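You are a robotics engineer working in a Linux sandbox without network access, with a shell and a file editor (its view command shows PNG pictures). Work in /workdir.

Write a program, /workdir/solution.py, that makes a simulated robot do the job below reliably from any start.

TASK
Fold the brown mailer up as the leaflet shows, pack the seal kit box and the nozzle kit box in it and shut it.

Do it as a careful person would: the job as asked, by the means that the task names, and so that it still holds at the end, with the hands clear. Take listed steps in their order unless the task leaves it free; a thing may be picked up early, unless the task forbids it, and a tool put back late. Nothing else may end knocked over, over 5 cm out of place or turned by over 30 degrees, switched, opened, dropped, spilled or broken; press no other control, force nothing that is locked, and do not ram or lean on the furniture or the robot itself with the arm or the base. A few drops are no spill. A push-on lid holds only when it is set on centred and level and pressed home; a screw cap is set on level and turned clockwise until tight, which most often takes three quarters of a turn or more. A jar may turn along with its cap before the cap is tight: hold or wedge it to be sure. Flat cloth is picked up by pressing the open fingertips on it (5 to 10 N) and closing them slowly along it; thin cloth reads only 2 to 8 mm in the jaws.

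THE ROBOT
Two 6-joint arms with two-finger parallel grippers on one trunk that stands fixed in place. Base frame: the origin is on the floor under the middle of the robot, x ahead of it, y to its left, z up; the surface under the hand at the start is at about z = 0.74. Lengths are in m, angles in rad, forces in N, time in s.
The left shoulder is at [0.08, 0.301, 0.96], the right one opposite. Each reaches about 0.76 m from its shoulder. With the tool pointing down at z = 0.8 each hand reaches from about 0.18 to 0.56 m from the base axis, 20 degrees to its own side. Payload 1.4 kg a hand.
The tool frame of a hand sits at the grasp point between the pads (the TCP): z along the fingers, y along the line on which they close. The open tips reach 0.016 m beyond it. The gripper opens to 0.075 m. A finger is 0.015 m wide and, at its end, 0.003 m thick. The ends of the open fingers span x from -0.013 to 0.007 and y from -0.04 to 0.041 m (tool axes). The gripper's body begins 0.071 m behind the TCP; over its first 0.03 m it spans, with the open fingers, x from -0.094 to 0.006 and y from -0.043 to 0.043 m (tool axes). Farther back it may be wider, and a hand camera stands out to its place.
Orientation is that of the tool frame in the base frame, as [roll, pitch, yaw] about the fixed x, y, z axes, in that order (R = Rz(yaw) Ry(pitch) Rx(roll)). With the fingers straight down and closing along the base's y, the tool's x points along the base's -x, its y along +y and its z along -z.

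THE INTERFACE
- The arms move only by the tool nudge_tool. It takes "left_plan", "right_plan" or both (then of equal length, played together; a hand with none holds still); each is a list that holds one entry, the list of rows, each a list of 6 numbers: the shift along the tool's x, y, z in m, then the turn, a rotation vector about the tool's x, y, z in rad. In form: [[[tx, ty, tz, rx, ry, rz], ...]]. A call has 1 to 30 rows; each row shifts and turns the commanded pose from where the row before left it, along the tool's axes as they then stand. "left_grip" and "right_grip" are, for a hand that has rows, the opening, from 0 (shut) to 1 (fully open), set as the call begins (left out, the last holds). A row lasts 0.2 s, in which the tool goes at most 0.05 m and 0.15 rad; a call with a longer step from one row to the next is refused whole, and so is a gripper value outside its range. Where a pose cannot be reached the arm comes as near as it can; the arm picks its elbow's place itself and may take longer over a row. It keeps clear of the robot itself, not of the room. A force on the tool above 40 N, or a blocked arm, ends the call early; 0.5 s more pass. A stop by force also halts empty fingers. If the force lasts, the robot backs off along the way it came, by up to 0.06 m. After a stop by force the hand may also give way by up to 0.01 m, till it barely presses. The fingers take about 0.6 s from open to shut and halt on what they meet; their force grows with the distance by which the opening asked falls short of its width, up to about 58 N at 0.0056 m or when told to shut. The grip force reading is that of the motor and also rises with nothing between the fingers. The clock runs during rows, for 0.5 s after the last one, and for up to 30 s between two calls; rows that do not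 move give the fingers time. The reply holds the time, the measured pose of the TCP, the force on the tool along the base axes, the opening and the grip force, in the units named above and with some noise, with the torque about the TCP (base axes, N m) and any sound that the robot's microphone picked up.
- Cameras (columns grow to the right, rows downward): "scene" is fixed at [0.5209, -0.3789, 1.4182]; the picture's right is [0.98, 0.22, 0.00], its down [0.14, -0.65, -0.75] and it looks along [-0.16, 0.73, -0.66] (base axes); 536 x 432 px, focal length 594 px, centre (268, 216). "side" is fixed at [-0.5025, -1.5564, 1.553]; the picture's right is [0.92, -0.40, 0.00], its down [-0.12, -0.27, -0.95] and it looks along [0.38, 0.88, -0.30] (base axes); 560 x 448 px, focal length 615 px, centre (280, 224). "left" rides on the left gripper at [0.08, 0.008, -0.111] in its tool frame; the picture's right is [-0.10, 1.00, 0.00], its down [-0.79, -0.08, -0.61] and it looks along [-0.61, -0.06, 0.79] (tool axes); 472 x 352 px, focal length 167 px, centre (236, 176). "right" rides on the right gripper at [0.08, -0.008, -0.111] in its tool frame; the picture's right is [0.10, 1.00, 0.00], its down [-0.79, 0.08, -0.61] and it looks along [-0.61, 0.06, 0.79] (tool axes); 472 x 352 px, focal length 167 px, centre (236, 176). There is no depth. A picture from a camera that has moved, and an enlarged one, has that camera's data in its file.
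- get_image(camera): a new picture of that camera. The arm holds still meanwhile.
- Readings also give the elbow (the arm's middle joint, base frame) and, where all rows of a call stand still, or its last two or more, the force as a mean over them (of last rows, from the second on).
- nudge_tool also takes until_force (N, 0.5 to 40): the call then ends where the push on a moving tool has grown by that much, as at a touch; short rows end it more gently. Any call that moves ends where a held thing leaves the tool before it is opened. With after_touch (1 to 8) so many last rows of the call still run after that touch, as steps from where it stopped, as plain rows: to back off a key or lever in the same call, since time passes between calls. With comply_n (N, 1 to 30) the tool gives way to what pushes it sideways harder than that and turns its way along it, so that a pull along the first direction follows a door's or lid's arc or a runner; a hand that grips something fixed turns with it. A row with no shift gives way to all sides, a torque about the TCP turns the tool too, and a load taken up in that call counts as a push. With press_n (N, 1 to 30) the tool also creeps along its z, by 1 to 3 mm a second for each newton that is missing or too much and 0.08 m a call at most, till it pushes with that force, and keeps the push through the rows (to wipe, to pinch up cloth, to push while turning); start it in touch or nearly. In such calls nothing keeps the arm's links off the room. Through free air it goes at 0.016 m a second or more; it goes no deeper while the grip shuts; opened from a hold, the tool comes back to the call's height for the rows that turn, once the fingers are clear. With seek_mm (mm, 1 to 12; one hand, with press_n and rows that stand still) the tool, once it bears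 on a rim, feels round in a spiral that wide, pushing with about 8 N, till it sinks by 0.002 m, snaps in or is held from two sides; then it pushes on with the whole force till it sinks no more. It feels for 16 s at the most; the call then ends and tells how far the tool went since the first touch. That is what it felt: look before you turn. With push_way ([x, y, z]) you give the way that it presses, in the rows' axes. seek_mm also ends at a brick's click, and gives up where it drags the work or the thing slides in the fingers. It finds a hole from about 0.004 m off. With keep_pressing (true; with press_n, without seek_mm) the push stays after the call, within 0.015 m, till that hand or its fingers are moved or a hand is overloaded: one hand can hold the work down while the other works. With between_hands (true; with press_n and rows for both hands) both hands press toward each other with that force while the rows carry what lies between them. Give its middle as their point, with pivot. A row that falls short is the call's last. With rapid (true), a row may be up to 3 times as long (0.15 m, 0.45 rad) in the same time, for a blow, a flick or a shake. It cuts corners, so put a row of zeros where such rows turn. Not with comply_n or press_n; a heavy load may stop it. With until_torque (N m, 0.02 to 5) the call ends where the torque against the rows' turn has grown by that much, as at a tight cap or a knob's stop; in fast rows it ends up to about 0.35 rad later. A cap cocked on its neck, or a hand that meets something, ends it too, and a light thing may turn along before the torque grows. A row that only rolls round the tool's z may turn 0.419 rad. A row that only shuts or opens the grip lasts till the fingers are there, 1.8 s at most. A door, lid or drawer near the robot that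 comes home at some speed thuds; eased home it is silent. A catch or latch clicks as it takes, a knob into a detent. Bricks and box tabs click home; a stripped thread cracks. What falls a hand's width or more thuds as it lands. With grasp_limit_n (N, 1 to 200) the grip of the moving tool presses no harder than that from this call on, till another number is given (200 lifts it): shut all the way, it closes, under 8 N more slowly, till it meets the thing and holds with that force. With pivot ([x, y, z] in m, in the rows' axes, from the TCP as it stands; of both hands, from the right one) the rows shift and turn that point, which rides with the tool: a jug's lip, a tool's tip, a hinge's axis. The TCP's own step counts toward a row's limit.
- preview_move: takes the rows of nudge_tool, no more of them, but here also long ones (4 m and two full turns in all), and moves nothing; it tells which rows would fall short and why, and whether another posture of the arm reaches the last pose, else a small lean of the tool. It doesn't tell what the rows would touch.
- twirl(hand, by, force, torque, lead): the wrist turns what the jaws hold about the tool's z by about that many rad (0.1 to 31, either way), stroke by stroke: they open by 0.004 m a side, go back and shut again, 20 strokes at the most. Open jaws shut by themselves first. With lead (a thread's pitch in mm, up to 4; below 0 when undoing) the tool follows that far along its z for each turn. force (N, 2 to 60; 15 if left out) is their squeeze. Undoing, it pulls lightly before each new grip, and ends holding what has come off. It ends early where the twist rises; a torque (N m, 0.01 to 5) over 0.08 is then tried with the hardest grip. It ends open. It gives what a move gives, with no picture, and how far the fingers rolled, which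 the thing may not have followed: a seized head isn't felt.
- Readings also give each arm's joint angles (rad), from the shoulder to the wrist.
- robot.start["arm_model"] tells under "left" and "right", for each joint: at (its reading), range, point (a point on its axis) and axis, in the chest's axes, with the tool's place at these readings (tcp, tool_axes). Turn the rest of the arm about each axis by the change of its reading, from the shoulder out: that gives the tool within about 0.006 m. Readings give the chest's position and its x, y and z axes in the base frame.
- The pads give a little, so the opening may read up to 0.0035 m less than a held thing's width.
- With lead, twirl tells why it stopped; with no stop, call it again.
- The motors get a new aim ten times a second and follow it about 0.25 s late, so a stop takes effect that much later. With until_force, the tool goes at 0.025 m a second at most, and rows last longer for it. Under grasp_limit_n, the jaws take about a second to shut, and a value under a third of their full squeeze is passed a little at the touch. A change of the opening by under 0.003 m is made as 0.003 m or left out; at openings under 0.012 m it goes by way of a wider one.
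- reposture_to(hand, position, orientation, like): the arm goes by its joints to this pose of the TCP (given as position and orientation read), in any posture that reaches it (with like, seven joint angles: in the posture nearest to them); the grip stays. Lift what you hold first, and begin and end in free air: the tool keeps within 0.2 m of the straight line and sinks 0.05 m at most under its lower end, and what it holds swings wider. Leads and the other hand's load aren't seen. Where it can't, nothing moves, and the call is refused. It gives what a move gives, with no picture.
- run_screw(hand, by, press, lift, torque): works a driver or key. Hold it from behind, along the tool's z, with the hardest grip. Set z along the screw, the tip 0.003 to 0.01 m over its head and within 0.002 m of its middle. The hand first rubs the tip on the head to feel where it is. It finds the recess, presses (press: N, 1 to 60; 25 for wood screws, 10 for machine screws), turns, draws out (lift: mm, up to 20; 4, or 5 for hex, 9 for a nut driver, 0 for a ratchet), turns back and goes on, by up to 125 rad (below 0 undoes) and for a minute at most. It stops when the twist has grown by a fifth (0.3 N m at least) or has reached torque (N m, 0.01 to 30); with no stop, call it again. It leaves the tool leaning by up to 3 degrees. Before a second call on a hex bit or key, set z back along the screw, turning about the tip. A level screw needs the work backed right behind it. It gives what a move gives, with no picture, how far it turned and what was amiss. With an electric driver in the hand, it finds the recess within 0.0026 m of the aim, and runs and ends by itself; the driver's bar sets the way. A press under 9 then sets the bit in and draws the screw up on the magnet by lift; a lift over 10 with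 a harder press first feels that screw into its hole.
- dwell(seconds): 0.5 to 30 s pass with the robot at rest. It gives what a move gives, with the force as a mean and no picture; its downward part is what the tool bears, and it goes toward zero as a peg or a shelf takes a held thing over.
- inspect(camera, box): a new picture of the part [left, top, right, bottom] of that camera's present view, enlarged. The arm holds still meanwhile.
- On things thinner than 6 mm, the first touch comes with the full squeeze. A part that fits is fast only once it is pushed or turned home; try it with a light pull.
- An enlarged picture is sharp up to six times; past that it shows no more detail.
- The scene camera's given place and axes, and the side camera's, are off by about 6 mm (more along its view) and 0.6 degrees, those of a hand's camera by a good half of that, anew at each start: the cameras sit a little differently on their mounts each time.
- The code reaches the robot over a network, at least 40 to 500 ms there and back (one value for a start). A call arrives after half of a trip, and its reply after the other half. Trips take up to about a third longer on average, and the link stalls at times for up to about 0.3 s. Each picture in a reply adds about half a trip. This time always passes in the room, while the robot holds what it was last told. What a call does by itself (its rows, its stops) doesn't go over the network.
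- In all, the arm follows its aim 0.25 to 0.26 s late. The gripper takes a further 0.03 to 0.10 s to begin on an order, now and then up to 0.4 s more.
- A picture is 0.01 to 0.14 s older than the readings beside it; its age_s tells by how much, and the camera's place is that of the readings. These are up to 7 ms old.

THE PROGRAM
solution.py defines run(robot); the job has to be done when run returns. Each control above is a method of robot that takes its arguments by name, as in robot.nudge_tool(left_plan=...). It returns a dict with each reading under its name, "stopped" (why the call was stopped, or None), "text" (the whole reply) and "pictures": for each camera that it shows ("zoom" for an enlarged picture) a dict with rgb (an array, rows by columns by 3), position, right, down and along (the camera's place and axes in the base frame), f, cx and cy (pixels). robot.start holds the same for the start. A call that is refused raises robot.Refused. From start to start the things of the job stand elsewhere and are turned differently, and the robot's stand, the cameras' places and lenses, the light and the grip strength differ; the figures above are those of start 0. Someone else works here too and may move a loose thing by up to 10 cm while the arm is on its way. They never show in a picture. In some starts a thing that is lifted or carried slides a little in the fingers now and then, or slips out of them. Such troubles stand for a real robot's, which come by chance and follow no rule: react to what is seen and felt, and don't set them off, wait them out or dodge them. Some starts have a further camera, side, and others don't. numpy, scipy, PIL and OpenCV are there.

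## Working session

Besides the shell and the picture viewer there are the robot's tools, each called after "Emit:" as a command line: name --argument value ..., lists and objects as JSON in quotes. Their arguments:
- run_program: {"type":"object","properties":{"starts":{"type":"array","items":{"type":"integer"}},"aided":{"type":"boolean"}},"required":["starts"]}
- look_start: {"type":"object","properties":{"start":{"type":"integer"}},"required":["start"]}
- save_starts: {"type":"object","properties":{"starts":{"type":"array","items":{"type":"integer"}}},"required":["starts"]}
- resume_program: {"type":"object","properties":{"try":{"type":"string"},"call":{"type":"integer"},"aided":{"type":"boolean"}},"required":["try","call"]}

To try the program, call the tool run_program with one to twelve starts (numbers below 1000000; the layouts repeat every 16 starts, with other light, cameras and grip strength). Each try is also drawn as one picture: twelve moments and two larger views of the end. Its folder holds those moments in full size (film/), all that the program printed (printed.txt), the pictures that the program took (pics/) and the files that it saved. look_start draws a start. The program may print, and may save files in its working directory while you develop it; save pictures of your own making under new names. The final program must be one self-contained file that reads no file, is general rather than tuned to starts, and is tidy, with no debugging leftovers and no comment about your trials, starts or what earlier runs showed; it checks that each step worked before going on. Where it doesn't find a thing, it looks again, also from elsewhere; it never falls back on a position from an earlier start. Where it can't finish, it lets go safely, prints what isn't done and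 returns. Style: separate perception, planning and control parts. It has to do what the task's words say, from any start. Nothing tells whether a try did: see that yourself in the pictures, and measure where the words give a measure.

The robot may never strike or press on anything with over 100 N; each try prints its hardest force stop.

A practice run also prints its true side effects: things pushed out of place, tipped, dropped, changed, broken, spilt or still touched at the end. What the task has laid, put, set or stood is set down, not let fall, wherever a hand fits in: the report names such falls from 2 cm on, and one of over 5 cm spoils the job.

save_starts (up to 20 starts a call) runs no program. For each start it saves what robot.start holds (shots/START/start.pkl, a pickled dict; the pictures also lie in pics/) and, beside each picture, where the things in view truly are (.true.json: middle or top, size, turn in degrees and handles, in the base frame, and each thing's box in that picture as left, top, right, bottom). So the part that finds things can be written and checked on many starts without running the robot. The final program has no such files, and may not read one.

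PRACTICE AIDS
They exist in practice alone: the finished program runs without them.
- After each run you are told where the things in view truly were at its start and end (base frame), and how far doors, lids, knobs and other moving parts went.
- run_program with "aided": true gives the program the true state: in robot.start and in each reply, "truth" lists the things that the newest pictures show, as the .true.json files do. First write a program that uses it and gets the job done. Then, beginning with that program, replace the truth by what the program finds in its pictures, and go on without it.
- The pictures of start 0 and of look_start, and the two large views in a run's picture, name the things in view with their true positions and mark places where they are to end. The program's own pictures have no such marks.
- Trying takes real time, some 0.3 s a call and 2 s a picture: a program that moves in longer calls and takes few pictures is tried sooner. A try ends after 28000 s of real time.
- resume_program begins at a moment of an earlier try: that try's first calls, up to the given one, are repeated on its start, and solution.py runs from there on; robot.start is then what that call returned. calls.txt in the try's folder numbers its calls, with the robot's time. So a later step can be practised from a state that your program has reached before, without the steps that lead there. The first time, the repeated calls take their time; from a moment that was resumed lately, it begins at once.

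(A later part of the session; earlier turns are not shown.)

```bash
cd /workdir && cat p/h_control.py && sed -n 215,442p p/f_plan.py
```

```text
# ======================================================================================
# Control
# ======================================================================================

@dataclass
class Way:
    """A true pose for a hand in the base frame, with the force that its point `at` is to exert there and a moment (N mm)."""
    tool: np.ndarray
    force: np.ndarray = field(default_factory=lambda: np.zeros(3))
    at: np.ndarray = field(default_factory=lambda: np.zeros(3))
    moment: np.ndarray = field(default_factory=lambda: np.zeros(3))

    def toward(self, other, t):
        return Way(blend(self.tool, other.tool, t), self.force + t * (other.force - self.force),
                   self.at + t * (other.at - self.at), self.moment + t * (other.moment - self.moment))


class Arms:
    """Moves the hands along true poses and keeps the newest readings."""
    MOST_LEAD = (90, 17)    # a command farther ahead of the hand than this counts as a blocked arm

    def __init__(self, robot):
        self.robot, self.reading, self.clicks = robot, robot.start, 0
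        self.models = {hand: ArmModel(hand, inverse(self.read(hand)) @ picture_pose(robot.start["pictures"][hand]))
                       for hand in HANDS}
        self.aim = {hand: self.read(hand) for hand in HANDS}
        self.last = {hand: Way(self.tool(hand)) for hand in HANDS}
        self.grips = {hand: self.opening(hand) for hand in HANDS}

    def call(self, name, **arguments):
        try:
            reply = getattr(self.robot, name)(**arguments)
        except self.robot.Refused as reason:
            raise Trouble(f"{name} was refused: {reason}") from None
        self.clicks += sum("click" in line for line in reply["text"].splitlines() if line.startswith("heard"))
        if "left_position" in reply:
            self.reading = reply
        return reply

    def read(self, hand):
        axes = Rotation.from_euler("xyz", self.reading[hand + "_orientation"]).as_matrix()
        return pose(np.multiply(self.reading[hand + "_position"], 1000), axes) @ pose(TCP_TO_TIP * Z)

    def joints(self, hand):
        return solve(hand, self.read(hand))

    def tool(self, hand):
        return self.models[hand].tool(self.joints(hand))

    def calibrate(self, hand, sightings):
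        """Fits an arm's model to these sightings, and works out anew where its hand was last sent."""
        self.models[hand].fit(sightings)
        self.last[hand] = Way(self.models[hand].tool(solve(hand, self.aim[hand])))

    def opening(self, hand):
        return self.reading[hand + "_gripper_width"] * 1000

    def points(self, hand):
        """Points on the hand where it is, and on the arm both there and where it is told to go."""
        here, told = (arm_points(arm_parts(hand, solve(hand, tool), self.opening(hand))) for tool in (self.tool(hand), self.aim[hand]))
        return here[0], np.vstack([here[1], told[1]])

    def wait(self, seconds):
        self.call("dwell", seconds=seconds)

    def move(self, ways, step=8, swing=7, rest=0, openings=None, **options):
        """Leads each hand through its list of ways, by `step` mm and `swing` degrees a row at the most."""
        rows = {hand: [] for hand in ways}
        for number in range(max(map(len, ways.values()))):
            goals = {hand: path[min(number, len(path) - 1)] for hand, path in ways.items()}
            count = 1 + int(max(max(*np.divide(apart(self.last[hand].tool, goal.tool), (step, swing)),
                                    np.linalg.norm(goal.force - self.last[hand].force) / 5) for hand, goal in goals.items()))
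            for hand, goal in goals.items():
                rows[hand] += [self.last[hand].toward(goal, (k + 1) / count) for k in range(count)]
                self.last[hand] = goal
        rows = {hand: path + path[-1:] * rest for hand, path in rows.items()}
        grips = {hand + "_grip": float(np.clip(width / FULL_OPENING, 0, 1)) for hand, width in (openings or {}).items()}
        self.grips.update(openings or {})
        done, total, stops = 0, max(map(len, rows.values())), 0
        while done < total:
            plans = {hand + "_plan": [[self.row(hand, way) for way in path[done:done + 30]]] for hand, path in rows.items()}
            reply = self.call("nudge_tool", **plans, **(grips if done == 0 else {}), **options)
            for hand in HANDS:
                if reply["stopped"] or f"{hand} hand out of reach" in reply["text"]:
                    self.aim[hand] = self.read(hand)
            short = max(map(float, re.findall(r"short by ([0-9.]+) m", reply["text"])), default=0)
            if not reply["stopped"] and short > .012:
                self.last = {hand: Way(self.tool(hand)) for hand in HANDS}
                raise Trouble("an arm could not follow its way")
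            if not reply["stopped"]:
                done += 30
            elif "left the tool" in reply["stopped"] and stops < 3:
                done, total, stops = done + int(re.search(r"row (\d+)", reply["stopped"])[1]) - 1, total + 1, stops + 1
                rows = {hand: (rows.get(hand, []) + [self.last[hand]] * total)[:total] for hand in HANDS}
            else:
                self.last = {hand: Way(self.tool(hand)) for hand in HANDS}
                raise Trouble(f"a move ended early: {reply['stopped']}")

    def row(self, hand, way):
        """The next row of a plan: the step of the commanded TCP toward this way."""
        to_tcp = pose(-TCP_TO_TIP * Z)
        q = self.models[hand].command(way.tool)
        lead = give(hand, q, way.force, way.at, way.moment)
        lead /= max(1, *np.divide(apart(forward(hand, q), forward(hand, q + lead)), self.MOST_LEAD))
        goal = forward(hand, np.clip(q + lead, JOINT_LOW + (.02, .02, .3, .02, .02, .02), JOINT_HIGH - .02))
        change = inverse(self.aim[hand] @ to_tcp) @ goal @ to_tcp
        shift, swing = place_of(change), to_rotvec(change)
        shift, swing = shift * 49 / max(np.linalg.norm(shift), 49), swing * .149 / max(np.linalg.norm(swing), .149)
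        self.aim[hand] = self.aim[hand] @ to_tcp @ pose(shift, from_rotvec(swing)) @ inverse(to_tcp)
        return [*(shift / 1000).tolist(), *swing.tolist()]

    def grip(self, hand, opening, force=200, rest=3):
        self.move({hand: [self.last[hand]]}, rest=rest, openings={hand: opening}, grasp_limit_n=force)

    def travel(self, hand, goal, opening, scene, load=None):
        """Takes a hand through free air to a pose. Its opening changes on the way, unless it carries a load."""
        def router(width):
            return Router(hand, width, scene, self.points(OTHER[hand]), load)

        def withdraw(width):
            corners = router(width).way_out(solve(hand, self.last[hand].tool))
            if len(corners) > 1:
                self.move({hand: [Way(forward(hand, q)) for q in corners[1:]]}, step=12)

        q = solve(hand, self.last[hand].tool)
        if joint_margin(q) < .06:
            self.move({hand: [Way(forward(hand, np.clip(q, JOINT_LOW + (.07, .07, .6, .07, .07, .07), JOINT_HIGH - .07)))]})
        withdraw(self.opening(hand))
        if not load and abs(opening - self.opening(hand)) > 3:
            withdraw(max(opening, self.opening(hand)))
            self.grip(hand, opening, rest=2)
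        through, arrive = router(opening).route(solve(hand, self.last[hand].tool), solve(hand, goal))
        self.move({hand: thin_out(list(through), 25, 7)}, step=25)
        if len(arrive) > 1:
            self.move({hand: [Way(tool) for tool in arrive[1:]]}, step=10)


def thin_out(tools, step, swing):
    """Ways through just as many of the poses as keep them within a row of each other."""
    kept = [tools[0]]
    for before, tool in zip(tools, tools[1:]):
        if max(np.divide(apart(kept[-1], tool), (step, swing))) >= 1 and kept[-1] is not before:
            kept.append(before)
    return [Way(tool) for tool in kept + [tools[-1]]]


def picture_pose(picture):
    u, _, v = np.linalg.svd(np.c_[picture["right"], picture["down"], picture["along"]])
    return pose(np.multiply(picture["position"], 1000), u @ v)


class Eyes:
    """Takes pictures, and knows where the cameras truly are."""

    def __init__(self, arms):
        self.arms, self.lenses = arms, arms.robot.start["pictures"]
        self.scene_camera = picture_pose(self.lenses["scene"])

    def camera(self, name):
        return self.arms.models[name].camera(self.arms.joints(name)) if name in HANDS else self.scene_camera

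    def facing(self, points):
        """The cameras that have most of these points in their picture."""
        local = apply(inverse(self.scene_camera), points)
        lens = self.lenses["scene"]
        shares = {"scene": (np.abs(local[:, :2] / local[:, 2:]) * lens["f"] < (lens["cx"], lens["cy"])).all(1).mean()}
        shares.update({hand: in_sight(self.camera(hand), points, self.arms.opening(hand)) for hand in HANDS})
        return [name for name, share in shares.items() if share > .5]

    def view(self, name, points=None, spread=None):
        """A camera's picture, enlarged round these points if they fill little of it."""
        lens, box = self.lenses[name], None
        if points is not None:
            size, local = vec(*lens["rgb"].shape[1::-1]), apply(inverse(self.camera(name)), points)
            pixels = np.clip((lens["cx"], lens["cy"]) + lens["f"] * local[:, :2] / np.maximum(local[:, 2:], 1), 0, size)
            half = size * max((np.ptp(pixels, axis=0) / size).max() / 2 + 30 * lens["f"] / np.abs(local[:, 2]).mean() / size[1], .09)
            if half[0] < .42 * size[0]:
                middle = np.clip((pixels.min(0) + pixels.max(0)) / 2, half, size - half)
                box = np.rint(np.r_[middle - half, middle + half]).astype(int).tolist()
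        if box:
            picture = self.arms.call("inspect", camera=name, box=box)["pictures"]["zoom"]
        else:
            picture = self.arms.call("get_image", camera=name)["pictures"][name]
        return View(picture, self.camera(name), spread or ((1, .2) if name in HANDS else (.3, .02)))



    def __post_init__(self):
        self.openings = np.broadcast_to(self.openings, self.tools.shape[:2]).astype(float)
        self.cost = np.broadcast_to(self.cost, len(self.tools)).astype(float)

    def __len__(self):
        return len(self.tools)

    def __getitem__(self, which):
        return replace(self, tools=self.tools[which], openings=self.openings[which], cost=self.cost[which],
                       notes={name: values[which] for name, values in self.notes.items()})

    def keep(self, room, least, enough, weight):
        """Drops the candidates with too little room and charges the others for what they lack."""
        return replace(self, cost=self.cost + weight * (1 - np.minimum(room / enough, 1)) ** 2)[room >= least]

    def __add__(self, other):
        def both(a, b):
            return np.concatenate([a, b])
        return replace(self, tools=both(self.tools, other.tools), openings=both(self.openings, other.openings),
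                       cost=both(self.cost, other.cost), notes={name: both(self.notes[name], other.notes[name]) for name in self.notes})

    def best(self, count):
        return self[np.argsort(self.cost)[:count]]

    def thinned(self, count):
        """So many of the candidates: most of the cheap ones and fewer of the dear."""
        if len(self) <= count:
            return self
        shuffled = np.random.default_rng(0).permutation(len(self))
        share = np.linspace(0, 1, count) ** 2
        return self[shuffled[np.argsort(self.cost[shuffled], kind="stable")][np.arange(count) + (share * (len(self) - count)).astype(int)]]


def clear_of_card(strokes):
    """The candidates whose hand touches the card only where it should."""
    room = np.full(len(strokes), np.inf)
    for station in np.argsort(-np.abs(np.arange(len(strokes.states)) - len(strokes.states) / 2)):
        alive = np.flatnonzero(room >= 1)
        state = strokes.states[station]
        others = [name for name in PANELS if name not in strokes.touched + strokes.held]
        apart_from, touched, everything = card_points(state, others), card_points(state, strokes.touched), card_points(state)[::3]
        for some in np.array_split(alive, len(alive) // 200 + 1) if len(alive) else ():
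            tools = strokes.tools[some, station]
            fingers = finger_parts(tools, strokes.openings[some, station])
            tips = cKDTree(np.vstack([place_of(places) for _, places in fingers]))
            near = np.vstack([apart_from[tips.query(apart_from, distance_upper_bound=125)[0] < 125],
                              touched[tips.query(touched)[0] > 18]])
            room[some] = np.min([room[some], parts_distance(fingers, near) - BOARD / 2,
                                 (PALM.distance(tools, everything) - BOARD / 2) * .6 - 1], 0)
    return strokes.keep(room, 1, 8, 3)


def within_reach(strokes, hand, mailer):
    margin = joint_margin(solve(hand, mailer @ strokes.tools)).min(1)
    return strokes.keep(margin, .08, .3, 1.5)


def clear_of_room(strokes, hand, scene):
    parts = arm_parts(hand, solve(hand, scene.mailer @ strokes.tools), strokes.openings)
    return strokes.keep(room_clearance(parts, scene.ground).min(1), 0, 15, 1.5)


def arm_clear_of_card(strokes, hand, scene):
    room = np.full(len(strokes), np.inf)
    for station, state in enumerate(strokes.states):
        parts = arm_parts(hand, solve(hand, scene.mailer @ strokes.tools[:, station]), 0.0)
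        room = np.minimum(room, parts_distance(parts[3:], apply(scene.mailer, card_points(state)[::7])))
    return strokes.keep(room, 8, 20, 1)


def feasible(strokes, hand, scene):
    """The candidates that this arm can make, cheapest first."""
    strokes = clear_of_room(within_reach(strokes, hand, scene.mailer).thinned(300), hand, scene)
    return arm_clear_of_card(strokes, hand, scene).best(300)


def rough_cost(strokes, hand, places, ground):
    """A quick guess at what the cheapest candidate costs with the mailer at each of these places."""
    strokes, costs = strokes.thinned(70), []
    stations = np.unique(np.linspace(0, len(strokes.states) - 1, 5).round().astype(int))
    marks = vec((-94, -43, -87), (-94, 43, -87), (102, 0, -120), (-44, 0, -211), (-75, 0, -260))
    for some in np.array_split(places, len(places) // 200 + 1):
        tools = some[:, None, None] @ strokes.tools[:, stations]
        margin, points = joint_margin(solve(hand, tools)).min(-1), apply(tools, marks)
        room = np.minimum(ground.clearance(points), above_trunk(points)).min(-1)
        cost = strokes.cost + 1.5 * (1 - np.minimum(margin / .3, 1)) ** 2
        costs.append(np.where((margin > .1) & (room > 5), cost, np.inf).min(1, initial=np.inf))
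    return np.concatenate(costs)


def swept_points(strokes, hand, mailer, until=None):
    """Points on the arm through the stations of the first candidate."""
    parts = arm_parts(hand, solve(hand, mailer @ strokes.tools[0, :until]), strokes.openings[0, :until])
    return arm_points(parts)


def clear_of_arm(strokes, hand, mailer, other_arm):
    parts = arm_parts(hand, solve(hand, mailer @ strokes.tools[:, 0]), strokes.openings[:, 0])
    return strokes.keep(arm_gap(parts, other_arm), 0, 20, 1.5)


@dataclass
class Choice:
    """The hand and the candidate for a step, and the candidate with which the other hand holds the card."""
    hand: str
    stroke: Strokes
    hold: Strokes = None

    @property
    def cost(self):
        return self.stroke.cost[0] + (self.hold.cost[0] if self.hold else 0)

    @property
    def notes(self):
        return {name: values[0] for name, values in self.stroke.notes.items()}


def cheapest(choices):
    return min((choice for choice in choices if choice.stroke), key=lambda choice: choice.cost, default=None)


@dataclass
class Step:
    """One step of the job, planned for the shape that the mailer has at `angles`.

    Each kind of step gives its candidates (`strokes`), the angles that it should leave (`outcome`),
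    and whether the scene shows that it is `done`.
    """
    angles: dict = field(default=None, kw_only=True)
    HELD_UNTIL = None       # the station from which on the other hand need not hold the card
    PINNED = 18             # the force with which the other hand's fingertips press the card down
    SHOWS = True            # whether pictures can tell that the step is still to be made

    def holds(self, states):
        """Candidates for the other hand, if it has to hold the card meanwhile."""
        return None

    def outcome(self):
        return {}

    @cached_property
    def options(self):
        strokes = self.strokes()
        holds = self.holds(strokes.states)
        return clear_of_card(strokes.thinned(6000)), holds and clear_of_card(holds)

    def rate(self, places, scene):
        """A quick guess at the step's cost with the mailer at each of these places."""
        (strokes, holds), costs = self.options, []
        for hand in HANDS:
            cost = rough_cost(strokes, hand, places, scene.ground)
            if holds:
                crossing = MIRROR[hand] * (places[:, 1, :3] @ place_of(strokes.tools).reshape(-1, 3).mean(0))
                cost += np.maximum(crossing - 30, 0) / 20
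                alive = np.isfinite(cost)
                cost[alive] += rough_cost(holds.thinned(25), OTHER[hand], places[alive], scene.ground).clip(max=3)
            costs.append(cost)
        return np.min(costs, 0)

    def choose(self, scene):
        """The cheapest way to make the step, if there is one."""
        (strokes, holds), choices = self.options, []
        for hand in HANDS:
            options = feasible(strokes, hand, scene)
            if holds is None or not options:
                choices += [Choice(hand, options[:1])] if options else []
                continue
            holders = feasible(holds, OTHER[hand], scene).thinned(120)
            for number in np.unique(np.geomspace(1, len(options), 12).astype(int) - 1) if holders else ():
                option = options[number:number + 1]
                if all(option.cost[0] + holders.cost[0] < choice.cost for choice in choices):
                    swept = swept_points(option, hand, scene.mailer, self.HELD_UNTIL)
                    hold = clear_of_arm(holders, OTHER[hand], scene.mailer, swept).best(1)
                    choices += [Choice(hand, option, hold)] if hold else []
        return cheapest(choices)


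# ======================================================================================
# Planning: where to look from
# ======================================================================================

def in_sight(cameras, points, opening=0):
    """The share of these points that a hand's camera sees past its own fingers."""
    local = apply(inverse(cameras), points)
    across, down = np.moveaxis(local[..., :2] / np.maximum(local[..., 2:], 1), -1, 0)
    lowest = np.select([np.abs(across) > .95, np.abs(across) < opening / 280], [.6, .35], -.14)
    return ((np.abs(across) < 1.3) & (down > -1) & (down < lowest)).mean(-1)


def free_poses(hand, low, high, most_lean, count):
    """Hand poses of all sorts within a box that the arm reaches easily."""
    random, (axes, _) = np.random.default_rng(0), attitudes(most_lean)
    tools = pose(random.uniform(low, high, (count, 3)), random.choice(axes, count))
    return tools[joint_margin(solve(hand, tools)) > .16]


def survey_poses(hand, mount, router, blank, count):
    """Poses, as unlike each other as can be, from which a hand's camera sees much of the flat blank."""
    outline = apply(blank, OUTLINES[1:].reshape(-1, 3)[::3])
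    middle = (outline.mean(0) * 2 + (380, 0, TABLE_Z)) / 3
    tools = free_poses(hand, (250, middle[1] - 230, TABLE_Z + 75), middle + (170, 230, 190), 50, 12000)
    tools = tools[np.argsort(-in_sight(tools @ mount, outline) + np.linalg.norm(place_of(tools) - middle, axis=1) / 1500)[:len(tools) // 5]]
    tools = tools[router.clearance(solve(hand, tools)) > 23]
    if len(tools) < count:
        raise Trouble(f"the {hand} hand cannot look at the blank")
    q, chosen = solve(hand, tools) * (2.5, 1.5, 1.2, 1.2, 1.2, .7), [0]
    while len(chosen) < count:
        chosen.append(np.linalg.norm(q[:, None] - q[chosen], axis=-1).min(1).argmax())
    return tools[sorted(chosen, key=lambda number: q[number, 5])]


def lookout(hand, mount, router, target, watcher):
    """A pose at its own side from which a hand's camera sees these points without hiding them from the watcher."""
    side, middle = -MIRROR[hand], (target.min(0) + target.max(0)) / 2
    tools = free_poses(hand, (210, middle[1] + side * 440 - 110, TABLE_Z + 110), (480, middle[1] + side * 440 + 110, TABLE_Z + 240), 40, 12000)
    eyes = place_of(tools @ mount) - middle
    cost = (6 * (1 - in_sight(tools @ mount, target[::len(target) // 30 + 1])) + ((np.linalg.norm(eyes, axis=1) - 480) / 120) ** 2 +
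            ((np.degrees(np.arcsin(unit(eyes)[:, 2])) - 36) / 14) ** 2 + 2 * (1 + tools[:, 2, 2]) + (solve(hand, tools)[:, 5] / 2) ** 2)
    tools, cost = tools[np.argsort(cost)[:250]], np.sort(cost)[:250]
    q, target = solve(hand, tools), target[::len(target) // 60 + 1]
    sight_lines = np.linspace(target, target + 520 * unit(watcher - target), 14).reshape(-1, 3)
    cost += np.where(router.clearance(q) > 23, 0, np.inf) + 4 * (parts_distance(arm_parts(hand, q, FULL_OPENING), sight_lines) < 12)
    if not np.isfinite(cost).any():
        raise Trouble(f"the {hand} arm has no place to wait")
    return tools[cost.argmin()]
```

```bash
cd /workdir && cat p/g_strokes.py | sed -n 1,420p
```

```text
# ======================================================================================
# Planning: holding and moving the mailer
# ======================================================================================

UPRIGHT = 95        # a wall is stood up a little past the vertical


@lru_cache
def attitudes(most_lean=60):
    """Hand orientations all round, leaning up to so far from straight down, with their leans."""
    rows = [(lean, toward, roll) for lean in np.arange(0, most_lean + 1, 10.0)
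            for toward in np.linspace(0, 360, max(1, round(28 * sin(lean))), endpoint=False) for roll in range(0, 360, 15)]
    lean, toward, roll = np.array(rows).T
    return turn(heading(toward + 90), lean) @ turn(Z, roll) @ TOOL_DOWN, lean


def pins(spots, states, most_lean=40):
    """Ways to press on something with the shut fingertips. Each spot is a point, with a cost for pressing there."""
    axes, lean = (values[::2] for values in attitudes(most_lean))
    spot, which = (values.astype(int) for values in grid(range(len(spots)), range(len(axes))))
    spots, axes = vec(*spots)[spot], axes[which]
    corner = -np.clip(axes[:, 2, :3] * 8, -1, 1) * (TIP_HALF_WIDTH, TIP_THICKNESS, 0)
    tools = pose(spots[:, :3], axes) @ pose(-corner)
    return Strokes(np.repeat(tools[:, None], len(states), 1), 0, states, spots[:, 3] + (lean[which] / 45) ** 2,
                   touched=("floor",) + tuple(f"{side} {name}" for side in SIDES for name in ("outer", "top", "inner")), notes={"at": corner})


def edge_grasps(notes, y, outward):
    """Hand poses that take a panel of the flat blank by its faces, over an edge that runs along x."""
    across = np.multiply.outer(notes["flip"], X)
    inward = np.broadcast_to(-outward * Y, across.shape)
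    axes = np.stack([across, np.cross(inward, across), inward], -1)
    return pose(np.multiply.outer(notes["x"], X) + (0, y, BOARD / 2), axes) @ turn(Y, notes["pitch"])


def wall_pinches(states):
    """Ways to hold the mailer still by its front wall."""
    notes = dict(zip(("x", "flip", "pitch"), grid((-58, -45, -28, 28, 45, 58), (1, -1), range(-45, 46, 15))))
    tools = panel_poses({"front": 90})["front"] @ edge_grasps(notes, 24 - LID_Y, -1)
    return Strokes(np.repeat(tools[:, None], len(states), 1), 22, states, (notes["pitch"] / 45) ** 2, held=("front",))


@dataclass
class Lead(Step):
    """One hand takes the mailer by its raised front wall and leads it through places, given in its present frame."""
    places: np.ndarray
    name = "moving the mailer"

    def states(self):
        return [{**self.angles, "place": place} for place in self.places]

    def strokes(self):
        notes = dict(zip(("x", "flip", "pitch"), grid((-50, -28, 28, 50), (1, -1), (-30, -15, 0, 15, 30))))
        states = [{**state, "front": np.clip(state["front"], 80, 90)} for state in self.states()]
        states = [self.angles] * 2 + states + [{**states[-1], "front": UPRIGHT}] * 2
        tools = np.stack([panel_poses(state)["front"] @ edge_grasps(notes, 24 - LID_Y, -1) for state in states], 1)
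        tools[:, [0, -1]] = tools[:, [0, -1]] @ pose(-40 * Z)
        return Strokes(tools, 26, states, (notes["pitch"] / 35) ** 2 + (notes["x"] / 100) ** 2, held=("front",), notes=notes)

    def outcome(self):
        return {"front": 87}


class Shove(Lead):
    """While no wall stands, the fingertips press on the floor panel and slide the blank along without turning it."""

    def strokes(self):
        states = self.states()
        states = states[:1] + states + states[-1:]
        strokes = pins([(x, 35, BOARD, abs(x) / 100) for x in (0, -50, 50)], states)
        strokes.tools = np.array([state["place"] for state in states]) @ strokes.tools
        strokes.tools[:, [0, -1]] = pose(20 * Z) @ strokes.tools[:, [0, -1]]
        return strokes

    def outcome(self):
        return {}


@dataclass
class Rock(Lead):
    """The mailer is tipped onto one side, which bends that side's crease against the table, so a finger fits under it."""
    side: str
    places: np.ndarray = field(init=False)
    TILTS = np.array([0, 1, 2, 3, 4, 3, 2, 1, 0]) * 13.5

    def __post_init__(self):
        edge = vec(SIDES[self.side] * OUTER_X, 0, 0)
        self.name = f"raising the {self.side} side wall"
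        self.places = pose(edge + np.outer(np.minimum(self.TILTS / 5, 3), Z)) @ turn(Y, SIDES[self.side] * self.TILTS) @ pose(-edge)

    def states(self):
        return [{**state, self.side + " outer": max(tilt, state[self.side + " outer"])} for state, tilt in zip(super().states(), self.TILTS)]

    def outcome(self):
        return {"front": 87, self.side + " outer": 15}

    def done(self, scene):
        return scene.angles[self.side + " outer"] > 8


# ======================================================================================
# Planning: the strokes that fold the card
# ======================================================================================

def sprung_back(bend):
    """The angle at which a crease comes to rest after being held at this one."""
    return .65 * max(bend - 12, 0)


@dataclass
class Roll(Step):
    """One hand raises a flap: a finger pins the card behind the crease while the other carries the edge round.

    The hand leans over and back several times, and takes the edge higher up on its finger each time.
    """
    flap: str
    length: float           # from the crease to the edge that is pushed
    spots: tuple            # places along the crease
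    END = 140

    @property
    def name(self):
        return f"raising the {self.flap} flap"

    @property
    def rest(self):
        return max(self.angles[self.flap], 0)

    def raised(self, angle):
        return replace(self, angles={**self.angles, self.flap: angle})

    @property
    def behind(self):
        """How far behind the crease the card is pinned."""
        return min(FULL_OPENING - 4.5 - self.length * cos(max(self.rest - 12, 0)), 20)

    def carried(self, lean):
        """The angle to which the flap is carried if its edge does not slide on the finger."""
        return min(self.END, lean + np.degrees(np.arcsin(min(1, sin(self.rest) + self.behind / self.length * sin(lean)))))

    def opening(self, lean, angle):
        return max(self.behind * cos(lean) + self.length * cos(angle - lean), BOARD)

    def tool(self, notes, lean, opening, height=0.0):
        """The hand's pose, and the point of it that pins the card."""
        panel = PANELS[self.flap]
        spot, flip, pitch = (np.asarray(notes[name]) for name in ("spot", "flip", "pitch"))
        across = np.multiply.outer(flip, panel.axis)
        upright = pose(axes=np.stack([across, np.cross(-Z, across), np.broadcast_to(-Z, across.shape)], -1))
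        pin = np.stack([TIP_HALF_WIDTH * np.sign(pitch), -np.sign(upright[..., :3, 1] @ panel.out) * opening / 2, 0 * flip], -1)
        on_card = panel.pivot - self.behind * panel.out + np.multiply.outer(spot, np.abs(panel.axis)) + (BOARD / 2 + height) * Z
        return pose(on_card) @ turn(panel.axis, lean) @ upright @ turn(Y, -pitch) @ pose(-pin), pin

    def leaning(self, lean):
        notes = dict(zip(("spot", "flip", "pitch", "lean"), grid(self.spots, (1, -1), np.arange(-40, 46, 5), [lean])))
        rest, end = sprung_back(self.END), lean + 88
        last = self.raised(rest / 2)
        stations = [(self, 0, FULL_OPENING, 30, self.rest), (self, -3, FULL_OPENING, 0, self.rest),
                    (self, lean, self.opening(lean, lean), 0, lean), (last, 0, FULL_OPENING, 0, last.rest),
                    (last, lean, last.opening(lean, end), 0, end), (last, lean / 2, FULL_OPENING, 5, rest)]
        return Strokes(np.stack([station[0].tool(notes, *station[1:4])[0] for station in stations], 1),
                       [station[2] for station in stations], [self.raised(station[4]).angles for station in stations],
                       (notes["pitch"] / 35) ** 2 + (52 - lean) / 7, held=(PANELS[self.flap].parent, self.flap), notes=notes)

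    @cached_property
    def options(self):
        return clear_of_card(self.leaning(51)) + clear_of_card(self.leaning(45)) + clear_of_card(self.leaning(39)), None

    def outcome(self):
        return {self.flap: sprung_back(self.END)}

    def done(self, scene):
        return max(scene.angles[self.flap], scene.angles["back"] if self.flap == "tuck" else 0) > 58


@dataclass
class Hoist(Step):
    """One hand takes the raised tuck flap, draws the lid and the back wall up by it and bows the wall over."""
    name = "raising the back wall"
    DEPTH = 30
    FARTHEST = 8            # the station at which the crease is left to set

    def stations(self, lean):
        """Angles of back wall, lid and tuck flap, and the force across the lid."""
        way = [(self.angles["back"], 0, lean, 0), (15, 6, lean, 1), (35, 7, lean, 1.2), (55, 7, lean, 1.3), (75, 7, lean / 2, 1.4),
               (95, 6, 0, 1.6), (114, 5, 5, 1.8), (130, 5, 15, 1.9), (146, 5, 28, 2), (115, 2, 12, .8), (88, 0, 0, 0)]
        return [(back, lid, 90 + lean - back - lid, force) for back, lid, lean, force in way]

    def state(self, station):
        return {**self.angles, **dict(zip(("back", "lid", "tuck"), station))}

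    def tool(self, notes, station):
        return panel_poses(self.state(station))["tuck"] @ edge_grasps(notes, TUCK_END - self.DEPTH, 1)

    @staticmethod
    def force(station):
        return apply(turn(X, station[0] + station[1]), (0, .5, station[3]))

    def leaning(self, lean):
        notes = dict(zip(("x", "flip", "pitch"), grid((-30, 0, 30), (1, -1), (-30, -15, 0, 15, 30))))
        notes["lean"] = np.full(len(notes["x"]), float(lean))
        stations = self.stations(lean)
        stations = stations[:1] + stations + stations[-1:]
        tools = np.stack([self.tool(notes, station) for station in stations], 1)
        tools[:, [0, -1]] = tools[:, [0, -1]] @ pose(-(self.DEPTH + 10) * Z)
        return Strokes(tools, [56, 56] + [BOARD] * (len(stations) - 3) + [30], [self.state(station) for station in stations],
                       (notes["pitch"] / 30) ** 2 + (notes["x"] / 40) ** 2 + (lean / 30) ** 2, held=("tuck",), notes=notes)

    def strokes(self):
        return self.leaning(0) + self.leaning(12) + self.leaning(-10)

    def holds(self, states):
        return pins([(s * x, y, BOARD, (x - 130) / 20 - y / 100) for s in (1, -1) for x in (130, 138) for y in (-32, -18)], states[6:10])

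    def outcome(self):
        return {"back": 82, "lid": 0, "tuck": 0}

    def done(self, scene):
        return scene.angles["back"] > 58


def crease_moment(flap, angle, rest):
    """What it takes to hold a crease at this angle, in N mm."""
    panel = PANELS[flap]
    length = np.ptp(panel.outline[np.abs((panel.outline - panel.hinge) @ panel.outward) < 2] @ panel.axis[:2])
    return .022 * length * max(0, angle - max(rest, sprung_back(angle)))


def shank(pad, back):
    """Points along the edges of the lower part of the fingers; pad and back scale a finger's thickness along y."""
    return np.vstack([along_edges([(x0, y * TIP_THICKNESS, 0), (x1, y * 7.5, -31), (x2, y * 16, -63)], 3.5, False)
                      for x0, x1, x2 in ((6.3, 6.3, 6.3), (-6, -31, -63)) for y in (pad, back)])


def from_behind(flap, place, axes, spot, points, gap=0.0):
    """Poses with these axes at which the points just touch the outer face of a panel, their origin behind `spot`."""
    axes = pose(axes=inverse(place) @ axes)
    points = points @ axes[..., :3, :3].swapaxes(-1, -2)
    depth = np.where(PANELS[flap].covers(points[..., :2] + spot[..., None, :]), points[..., 2], 0).max(-1)
    return place @ pose(np.concatenate([spot, -(depth + gap)[..., None]], -1), axes)


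@dataclass
class Sweep(Step):
    """The shut fingers push a flap round its crease from behind while the other hand holds the card down.

    Each kind of flap has its `spots`, the points of the flat blank at which the fingertips may push.
    """
    flap: str
    END, BEYOND, PRESS = 140, 10, 0         # the bend that is planned for, how far past it the hand aims, the last push

    @property
    def name(self):
        return f"folding the {self.flap}"

    @property
    def side(self):
        return SIDES[self.flap.split()[0]]

    def state(self, angle):
        return {**self.angles, self.flap: angle}

    def axes(self, notes, angle):
        crease = panel_poses(self.angles)[self.flap][:3, :3] @ PANELS[self.flap].axis
        return turn(crease, notes["follow"] * (angle - self.angles[self.flap])) @ notes["axes"]

    def tool(self, notes, angle, gap=0.0):
        return from_behind(self.flap, panel_poses(self.state(angle))[self.flap], self.axes(notes, angle), notes["spot"], shank(1, -1), gap)

    def normal(self, angle):
        return panel_poses(self.state(angle))[self.flap][:3, 2]

    def force(self, notes, angle):
        panel = PANELS[self.flap]
        lever = (notes["spot"] - panel.hinge) @ panel.outward
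        return crease_moment(self.flap, angle, self.angles[self.flap]) / lever * self.normal(angle)

    def strokes(self):
        (axes, _), spots = attitudes(), vec(*self.spots())
        which, spot, follow = grid(range(len(axes)), range(len(spots)), (0, .2, .4, .6))
        notes = {"axes": axes[which.astype(int)], "spot": spots[spot.astype(int)], "follow": follow}
        stations = [(self.angles[self.flap], 8)] + [(angle, 0) for angle in np.linspace(self.angles[self.flap], self.END, 5)]
        tips_lead = np.all([self.axes(notes, angle)[:, :3, 2] @ self.normal(angle) > sin(np.interp(angle, (0, 110), (-25, 12)))
                            for angle, _ in stations], 0)
        notes = {name: values[tips_lead] for name, values in notes.items()}
        tools = np.stack([self.tool(notes, *station) for station in stations], 1)
        return Strokes(tools, 0, [self.state(angle) for angle, _ in stations],
                       (1 + tools[:, :, 2, 2]).mean(1) + .2 * spot[tips_lead] + .5 * notes["follow"], held=(self.flap,), notes=notes)

    def outcome(self):
        return {self.flap: 88}

    def done(self, scene):
        return scene.angles[self.flap] > 76


class Crease(Sweep):
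    """The front or back wall is pressed far over, so that it will stay upright."""
    END, BEYOND, PRESS, SHOWS = 148, 0, 18, False

    @property
    def name(self):
        return f"creasing the {self.flap} wall"

    def spots(self):
        return [(x, 104 * PANELS[self.flap].outward[1]) for x in (60, -60, 25, -25)]

    def holds(self, states):
        return pins([(x, y, BOARD, 0) for x in (-140, -130, 130, 140) for y in (-32, -18, 0, 18, 32)], states[1::2])


class Ear(Sweep):
    PINNED = 14

    def spots(self):
        return [(122 * self.side, y * PANELS[PANELS[self.flap].parent].outward[1]) for y in (63, 70)]

    def holds(self, states):
        return pins([(-self.side * x, y, BOARD, x / 200) for x in (35, 55, 70) for y in (-20, -5, 10)], states[1::2])


class Wing(Sweep):
    BEYOND = 16

    def spots(self):
        return [(119 * self.side, 156), (122 * self.side, 166)]

    def holds(self, states):
        return wall_pinches(states[1::2])

    def done(self, scene):
        return scene.angles[self.flap] > 82


@dataclass
class Stand(Step):
    """One hand stands the back wall upright by one of its ears."""
    name = "standing the back wall upright"
    SHOWS = False

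    def by_ear(self, side):
        notes = dict(zip(("x", "flip", "pitch"), grid(SIDES[side] * vec(112, 119), (1, -1), range(-60, 61, 5))))
        states = [self.angles] * 2 + [{**self.angles, "back": angle} for angle in ((self.angles["back"] + UPRIGHT) / 2, UPRIGHT, UPRIGHT)]
        tools = np.stack([panel_poses(state)[side + " back ear"] @ edge_grasps(notes, 91, 1) for state in states], 1)
        tools[:, [0, -1]] = tools[:, [0, -1]] @ pose(-32 * Z)
        return Strokes(tools, (24, 24, BOARD, BOARD, 24), states, (1 + tools[:, :, 2, 2]).mean(1),
                       held=tuple(name for name in PANELS if "ear" in name), notes=notes)

    def strokes(self):
        return self.by_ear("left") + self.by_ear("right")

    def outcome(self):
        return {"back": 87}

    def done(self, scene):
        return scene.angles["back"] > 83


@dataclass
class Wrap(Step):
    """One finger scoops a side up and rolls its inner wall over; the other backs the outer wall for the pinch."""
    side: str
    HELD_UNTIL = -1

    @property
    def name(self):
        return f"rolling in the {self.side} side wall"

    def stations(self):
        """Angle of the outer wall, fold of the inner wall against it, the hand's lean, and its opening unless that follows."""
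        rise = [(outer, 0, lean, 0) for outer, lean in np.linspace((self.angles[self.side + " outer"], 55), (92, 45), 6)]
        return rise + [(92, 15, 45, 25), (91, 35, 45, 55), (90, 55, 45, 75), (90, 74, 45, None), (90, 90, 40, None),
                       (90, 105, 34, None), (90, 120, 27, None), (90, 135, 18, None), (90, 150, 8, None),
                       (90, 160, 5, None), (90, 167, 3, None), (90, 174, 1, None), (90, 180, 0, None)]

    def state(self, station):
        top = np.interp(station[1], (0, 110, 160, 180), (0, 98, 98, 90))
        return {**self.angles, self.side + " outer": station[0], self.side + " top": top, self.side + " inner": station[1] - top}

    def tool(self, notes, station, gap=0.0):
        """The hand's pose and opening."""
        s, (_, _, lean, opening), flip, flap = SIDES[self.side], station, np.asarray(notes["flip"]), self.side + " inner"
        axes = turn(Y, s * lean) @ turn(Z, 90 * s * flip) @ TOOL_DOWN @ turn(Y, notes["pitch"])
        reach = np.interp(station[1], (120, 150), (199, 214))      # pushed high up, the tab would jam on the floor
        spot = np.stack([np.full(flip.shape, s * reach), notes["y"]], -1)
        finger = shank(0, 1) * np.stack([flip ** 0, flip, flip ** 0], -1)[..., None, :]
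        tool = from_behind(flap, panel_poses(self.state(station))[flap], axes, spot, finger, gap)
        if opening is None:
            opening = np.minimum((OUTER_X + BOARD / 2 - s * tool[..., 0, 3]) / cos(lean), FULL_OPENING)
        return tool @ pose(np.multiply.outer(-flip * opening / 2, Y)), opening + 0 * flip

    def force(self, station):
        outer, fold, _, opening = station
        return turn(PANELS[self.side + " outer"].axis, outer + fold)[:3, 2] * (0 if opening is None else 1.8 if fold else .7)

    def rolled(self, tool, angle):
        """The pinching hand, rolled inward about the wall's top edge. That drags the inner wall down into its slot."""
        edge = vec(SIDES[self.side] * (OUTER_X + BOARD / 2), 0, WALL_HEIGHT + BOARD / 2)
        return pose(edge) @ turn(Y, -SIDES[self.side] * angle) @ pose(-edge) @ tool

    def strokes(self):
        notes = dict(zip(("y", "flip", "pitch"), grid(range(-24, 13, 3), (1, -1), range(-40, 41, 5))))
        stations = self.stations()[::2]
        tools, openings = (np.stack(part, 1) for part in zip(self.tool(notes, stations[0], 7), *(self.tool(notes, station) for station in stations)))
        tools = np.concatenate([pose(35 * SIDES[self.side] * X + 8 * Z) @ tools[:, :1], tools, self.rolled(tools[:, -1:], 10)], 1)
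        states = [self.angles] * 2 + [self.state(station) for station in stations + stations[-1:]]
        return Strokes(tools, np.c_[openings[:, 0], openings, openings[:, -1] + 20], states,
                       (notes["pitch"] / 35) ** 2 + (notes["y"] / 30) ** 2, touched=("floor",),
                       held=tuple(f"{self.side} {name}" for name in ("outer", "top", "inner", "front ear", "back ear")), notes=notes)

    def holds(self, states):
        return wall_pinches(states[2::3])

    def outcome(self):
        return {f"{self.side} {name}": 90 for name in ("outer", "top", "inner", "front ear", "back ear")} | {"front": 90, "back": 90}

    def done(self, scene):
        outer, top, inner = (scene.angles[f"{self.side} {name}"] for name in ("outer", "top", "inner"))
        return outer > 80 and outer + top + inner > 255
```

```bash
cd /workdir && cat p/g_strokes.py | sed -n 420,700p
```

```text
@dataclass
class Seat(Step):
    """The fingertips press on a rolled side wall, so that its tab goes all the way into the slot."""
    side: str
    SHOWS = False
    done, outcome = Wrap.done, Wrap.outcome

    @property
    def name(self):
        return f"locking the {self.side} side wall"

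    def strokes(self):
        strokes = pins([(SIDES[self.side] * 83, y, 67, abs(y) / 50) for y in (0, -10, 10)], [self.angles] * 2)
        strokes.tools[:, 0] = pose(10 * Z) @ strokes.tools[:, 0]
        return replace(strokes, cost=strokes.cost + 2 * (1 - np.abs(strokes.tools[:, 0, 0, 0])))


@dataclass
class Tuck(Step):
    """One hand shuts the lid. The back of one finger buckles the tuck flap forward and its tip presses it under.

    The other finger closes in on the lid, and the wedge between them is led down till the flap is inside the front wall.
    The first finger then lets go, and the second presses the lid home.
    """
    name = "shutting the lid"
    REACH = 39              # from the flap's crease to the fingertip
    FLAT = 50               # the hand's lean while the finger lies on the flap's edge
    PINNED = 0
    RELEASE = 68            # the lid's angle beyond which the second finger presses on it alone

    def stations(self):
        """Angles of the lid and the tuck flap, the hand's lean, the gap behind the lid (from the release on, the opening),
        and the force toward the back wall and downward."""
        lid, tuck, flat = self.angles["lid"], self.angles["tuck"], self.FLAT
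        if lid < 22:
            curl = [(6, 18, flat, 75, 0, 1.3), (7, 36, flat, 75, 0, 1.8), (8, 55, flat, 75, 0, 2.2), (11, 72, flat - 4, 75, 0, 2.8),
                    (14, 88, 28, 40, 0, 3.3), (17, 103, 10, 14, 0, 3.9), (20, 114, -4, 4, 0, 4.5), (25, 122, -4, 0, -1.2, 5)]
        else:
            curl = [(lid, 80, 10, 12, 1.3, .5), (min(lid, 46), 95, 10, 10, 2.5, .6), (min(lid, 38), 110, 8, 4, 3.4, 1.2), (35, 122, 6, 0, 1, 3)]
        curl = [(max(station[0], lid * (lid < 22)), *station[1:]) for station in curl if station[1] >= min(tuck, 110)]
        lower = [(lid, 122, lid - 29, 0, -force / 4, force) for lid, force in ((35, 5), (45, 4.4), (55, 4.2), (63, 4.4))]
        press = [(68, 118, 36, 0, -1, 5), (70, 101, 22, 44, -1, 6), (72, 100, 10, 48, -1, 6), (75, 98, 2, 54, -1, 6),
                 (79, 96, 0, 62, -1, 6), (85, 92, 0, 70, 0, 6.5), (92, 88, 0, 70, 0, 7)]
        return [(lid, tuck, *curl[0][2:4], 0, 0)] + curl + lower + press

    def state(self, station):
        wings = {side + " wing": max(self.angles[side + " wing"], 90 if station[0] > 20 else 0) for side in SIDES}
        return {**self.angles, **wings, "lid": station[0], "tuck": station[1]}

    def tool(self, notes, station, lift=0.0):
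        """The hand's pose, its opening, and the point of it that bears on the card."""
        lid, tuck, lean, gap = station[:4]
        poses, flip = panel_poses(self.state(station)), np.asarray(notes["flip"])
        if lid > self.RELEASE and tuck > 85:
            spot, opening, finger = apply(poses["lid"], (0, TUCK_Y - self.REACH, 0)), gap, 1
        else:
            slope, beyond = max(lean + 9.5 - lid - tuck, 0), TUCK_END - TUCK_Y - self.REACH
            spot = apply(poses["tuck"], (0, TUCK_END - beyond * cos(slope), -beyond * sin(slope))) + TIP_THICKNESS * sin(max(lean, 0)) * Z
            opening, finger = min(apply(inverse(poses["lid"]), spot)[2] / max(cos(lid - lean), .1) + gap, 56 if lid < 22 else 70), -1
        at = np.stack([TIP_HALF_WIDTH * np.sign(notes["pitch"]), finger * flip * opening / 2, 0 * flip], -1)
        axes = turn(X, lean) @ turn(Z, 90 - 90 * flip) @ TOOL_DOWN @ turn(Y, -notes["pitch"])
        return pose(spot + np.multiply.outer(notes["x"], X) + lift * Z) @ axes @ pose(-at), opening, at

    def strokes(self):
        notes = dict(zip(("x", "flip", "pitch"), grid((-20, 0, 20), (1, -1), range(-30, 31, 10))))
        stations = self.stations()
        stations = [(stations[0], 14)] + [(station, 0) for station in stations] + [(stations[-1], 70)]
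        tools, openings, _ = zip(*(self.tool(notes, *station) for station in stations))
        return Strokes(np.stack(tools, 1), openings, [self.state(station) for station, _ in stations],
                       (notes["pitch"] / 20) ** 2 + (notes["x"] / 30) ** 2, held=("tuck", "lid", "front"), notes=notes)

    def holds(self, states):
        """A lid that already leans is pushed from the front, so the other hand's fingertips stand behind the mailer."""
        if self.angles["lid"] < 22:
            return None
        (axes, lean), wall = attitudes(70), panel_poses(self.angles)["back"]
        tools = from_behind("back", wall, axes, np.tile(vec(0, 98), (len(axes), 1)), shank(1, -1), 1.5)
        strokes = Strokes(np.repeat(tools[:, None], 2, 1), 0, states[1:3], (lean / 60) ** 2, held=("back",), notes={"at": np.zeros((len(axes), 3))})
        return strokes[apply(inverse(wall), place_of(tools))[:, 2] > -10]

    def outcome(self):
        return {"lid": 90, "tuck": 90, "left wing": 90, "right wing": 90}

    def done(self, scene):
        return scene.angles["lid"] > 85 and scene.angles["tuck"] > 80


# ======================================================================================
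# Planning: packing
# ======================================================================================

@dataclass
class Pack(Step):
    """One hand takes a kit box across its width and lays it in the middle of the mailer, `level` above its floor."""
    kit: Kit
    level: float

    @property
    def name(self):
        return f"packing the {self.kit.name}"

    def strokes(self):
        """The way down into the mailer and out again. The notes hold each grasp, in the frame of the box."""
        flip, pitch, about = grid((0, 180), range(-50, 51, 5), (0, 180))
        grasps = pose(np.multiply.outer(5 + TIP_HALF_WIDTH * np.abs(sin(pitch)), Z)) @ turn(Z, flip) @ TOOL_DOWN @ turn(Y, pitch)
        placed, width = pose((0, -3, BOARD + self.level), turn(Z, about)) @ grasps, self.kit.size[1]
        over = pose((0, -9, 80 - self.level)) @ placed
        return Strokes(np.stack([over, placed, placed, over], 1), (width, width, width + 8, width + 8), [self.angles] * 4,
                       (pitch / 35) ** 2, touched=("floor",), notes={"grasp": grasps})

    def taking(self, scene):
        """The candidates, each begun with the way down onto the box where it lies."""
        strokes = self.options[0]
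        taken = inverse(scene.mailer) @ self.kit.place @ strokes.notes["grasp"]
        return replace(strokes, tools=np.concatenate([np.stack([pose(45 * Z) @ taken, taken], 1), strokes.tools], 1),
                       openings=np.r_[FULL_OPENING, FULL_OPENING, strokes.openings[0]], states=[self.angles] * 6)

    def takers(self, scene):
        """For each hand, the candidates with a grasp that it can make if the mailer is not in the way."""
        strokes, scene = self.taking(scene), scene.without(self.kit)
        down = replace(strokes, tools=strokes.tools[:, :2], openings=FULL_OPENING, notes={"number": np.arange(len(strokes))})
        kept = {hand: clear_of_room(within_reach(down, hand, scene.mailer), hand, scene) for hand in HANDS}
        return {hand: replace(self.options[0][some.notes["number"]], cost=some.cost) for hand, some in kept.items()}

    def rate(self, places, scene):
        return np.min([rough_cost(strokes, hand, places, scene.ground) for hand, strokes in self.takers(scene).items()], 0)

    def choose(self, scene):
        strokes = clear_of_card(self.taking(scene))
        return cheapest(Choice(hand, feasible(strokes, hand, scene.without(self.kit))[:1]) for hand in HANDS)

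    def done(self, scene):
        return self.kit not in scene.kits


@dataclass
class Drag(Step):
    """The fingertips press on a kit box that cannot be taken where it lies, and draw it to a better place."""
    kit: Kit

    @property
    def name(self):
        return f"drawing the {self.kit.name} nearer"

    def strokes(self):
        return pins([(0, 0, 300, 0)], [self.angles] * 2)

    def rate(self, places, scene):
        return np.zeros(len(places))

    def shifts(self, scene):
        """Shifts along a clear way to a place within easy reach and with room round it, the best first."""
        x, y = grid(*[range(-300, 301, 20)] * 2)
        shifts, ground = np.c_[x, y, 0 * x], scene.without(self.kit).ground.with_blocks(blocks(scene.points()))
        rim = apply(self.kit.place, along_edges(self.kit.corners[[0, 2, 6, 4]], 15))
        ways = rim + np.linspace(0, 1, 12)[:, None, None] * shifts[:, None, None]
        room = np.minimum(ground.at(ground.room, ways), ground.at(ground.support, ways)).min(-1)
        reach = np.min([np.linalg.norm((place_of(self.kit.place) + shifts - SHOULDER[hand])[:, :2], axis=1) for hand in HANDS], 0)
        cost = np.hypot(x, y) / 200 + np.maximum(np.abs(reach - 390) - 90, 0) / 25 + np.maximum(70 - room[:, -1], 0) / 20
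        cost[(room.min(1) < min(room[0, 0], 20)) | (np.hypot(x, y) < 30)] = np.inf
        return [(shifts[number], cost[number]) for number in np.argsort(cost)[:40:4] if np.isfinite(cost[number])]

    def choose(self, scene):
        middle = apply(self.kit.place, (0, 0, self.kit.size[2]))
        for shift, cost in self.shifts(scene):
            lead = np.clip(unit(shift) @ self.kit.place[:3, :3] * 40, *np.outer((-.5, .5), np.subtract(self.kit.size, 26))) * (1, 1, 0)
            presses = pins([(*(middle + self.kit.place[:3, :3] @ lead), cost)], [self.angles] * 6, 80)
            way = np.array([25 * Z, 0 * Z, shift / 3, shift * 2 / 3, shift, shift + 25 * Z])
            strokes = clear_of_card(replace(presses, tools=inverse(scene.mailer) @ pose(way) @ presses.tools))
            choice = cheapest(Choice(hand, feasible(strokes, hand, scene.without(self.kit))[:1]) for hand in HANDS)
            if choice:
                return choice
        return None

    def done(self, scene):
        takers = Pack(self.kit, 0, angles=scene.angles).takers(scene) if self.kit in scene.kits else None
        return not takers or any((strokes.cost < 3).any() for strokes in takers.values())


# ======================================================================================
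# Planning: where the mailer lies for each stage of the work
# ======================================================================================

PLACES = on_table(*grid(range(260, 521, 20), range(-280, 381, 20), range(-180, 180, 10)))


def has_handle(scene):
    return scene.angles["front"] > 45


def open_places(scene):
    """The places to which the mailer may be moved as it is."""
    x, y = grid(*[range(-200, 201, 20)] * 2)
    return PLACES if has_handle(scene) else pose(np.c_[x, y, 0 * x]) @ scene.mailer


def crowding(places, states, ground, arriving=True):
    """How tight these places are for the card in these shapes: 0 with room to spare, over 1 where it does not fit."""
    points = np.vstack([card_points(state) for state in states])
    points = points[np.unique(np.floor(points / 16), axis=0, return_index=True)[1]]
    low, high = points[points[:, 2] < 45], points[points[:, 2] >= 45]
    low = low[np.unique(np.floor(low[:, :2] / 16), axis=0, return_index=True)[1]]
    pressed, lacks = low[(np.abs(low[:, 0]) < TOP_X) & (low[:, 1] > -HALF_DEPTH) & (low[:, 2] < 2)], []
    for some in np.array_split(places, len(places) // 1000 + 1):
        lying, raised = apply(some, low), apply(some, np.vstack([high, 45 * Z]))
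        lacks.append(np.max([arriving * (45 - ground.at(ground.room, lying).min(1)) / 30,
                             arriving * (-5 - ground.at(ground.support, lying).min(1)) / 60,
                             (25 - ground.at(ground.support, apply(some, pressed)).min(1)) / (25 if arriving else 45),
                             (15 - ground.clearance(raised)) / 15, (20 - above_trunk(raised)) / 20], 0))
    return np.maximum(np.concatenate(lacks), 0)


def carry_length(a, b):
    distance, angle = apart(a, b)
    return np.hypot(distance, 3 * angle)


def slide(start, goal, count):
    """Evenly spaced places on the straight way between places on the table."""
    t = np.linspace(0, 1, count)
    x, y = (start[..., k, 3, None] + t * (goal - start)[..., k, 3, None] for k in (0, 1))
    return on_table(x, y, yaw_of(start)[..., None] + t * wrap(yaw_of(goal) - yaw_of(start))[..., None])


def find_slide(scene, goal):
    """Places along a way on which the mailer can be slid to a goal, straight or with one bend; None if there is none."""
    start, shape, bends = scene.mailer, [scene.angles], open_places(scene)
    bends = bends[np.argsort(carry_length(start, bends) + carry_length(bends, goal))[:3000]]
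    bends = np.concatenate([slide(start, goal, 3)[1:2], bends[crowding(bends, shape, scene.ground) < 1][::6]])
    ways = np.concatenate([slide(start, bends, 8), slide(bends, goal, 8)[:, 1:]], 1)
    tightest = crowding(ways.reshape(-1, 4, 4), shape, scene.ground).reshape(len(ways), -1)
    worst, least = tightest.max(1), tightest[0, [0, -1]].max()
    cost = (carry_length(start, bends) + carry_length(bends, goal)) / 150 + 3 * np.maximum(worst, max(least, .4)) ** 2
    cost[1:] += .3
    return ways[cost.argmin()] if worst[cost.argmin()] <= max(1.15, least + .2) else None


def in_turn(steps, angles):
    """The steps, each planned for the shape that those before it leave."""
    planned = []
    for step in steps:
        planned.append(replace(step, angles=angles))
        angles = {**angles, **planned[-1].outcome()}
    return planned


def find_place(steps, scene, stay=True):
    """The best place within the mailer's reach at which all of these planned steps can be made, if there is one."""
    places = np.concatenate([scene.mailer[None], open_places(scene)])
    states = [state for step in steps for state in step.options[0].states[1::2]]
    tight = np.r_[crowding(places[:1], states, scene.ground, False), crowding(places[1:], states, scene.ground)]
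    base = np.where(tight < 1, 2 * tight ** 2 + 1.5 + carry_length(scene.mailer, places) / 200, np.inf)
    base[0] = min(2 * tight[0] ** 2, 2) if stay and tight[0] < 1.5 else np.inf
    rough = base.copy()
    for step in sorted(steps, key=lambda step: len(step.options[0])):
        alive = np.flatnonzero(np.isfinite(rough))
        rough[alive] += step.rate(places[alive], scene) if len(alive) else 0
    best, least, bar, order, shunned = None, np.inf, np.inf, list(steps), np.zeros(len(places))
    for count in range(60):
        number = (rough + shunned).argmin()
        if rough[number] + shunned[number] >= bar or count > 20 and best is not None:
            break
        cost, there = base[number], replace(scene, mailer=places[number])
        for step in list(order):
            choice = step.choose(there)
            cost += choice.cost if choice else np.inf
            if cost >= least:
                order.sort(key=lambda other: other is not step)
                break
        if cost < least and (number == 0 or find_slide(scene, places[number]) is not None):
            best, least, bar = places[number], cost, (cost + rough[number]) / 2
        shunned += np.exp(-(carry_length(places[number], places) / 45) ** 2)
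        shunned[number] = np.inf
    log('   places', (tight < 1).sum(), np.isfinite(rough).sum(), 'tried', count, 'rough', rough.min(), 'best', least, order[0].name)  #D
    return best
```

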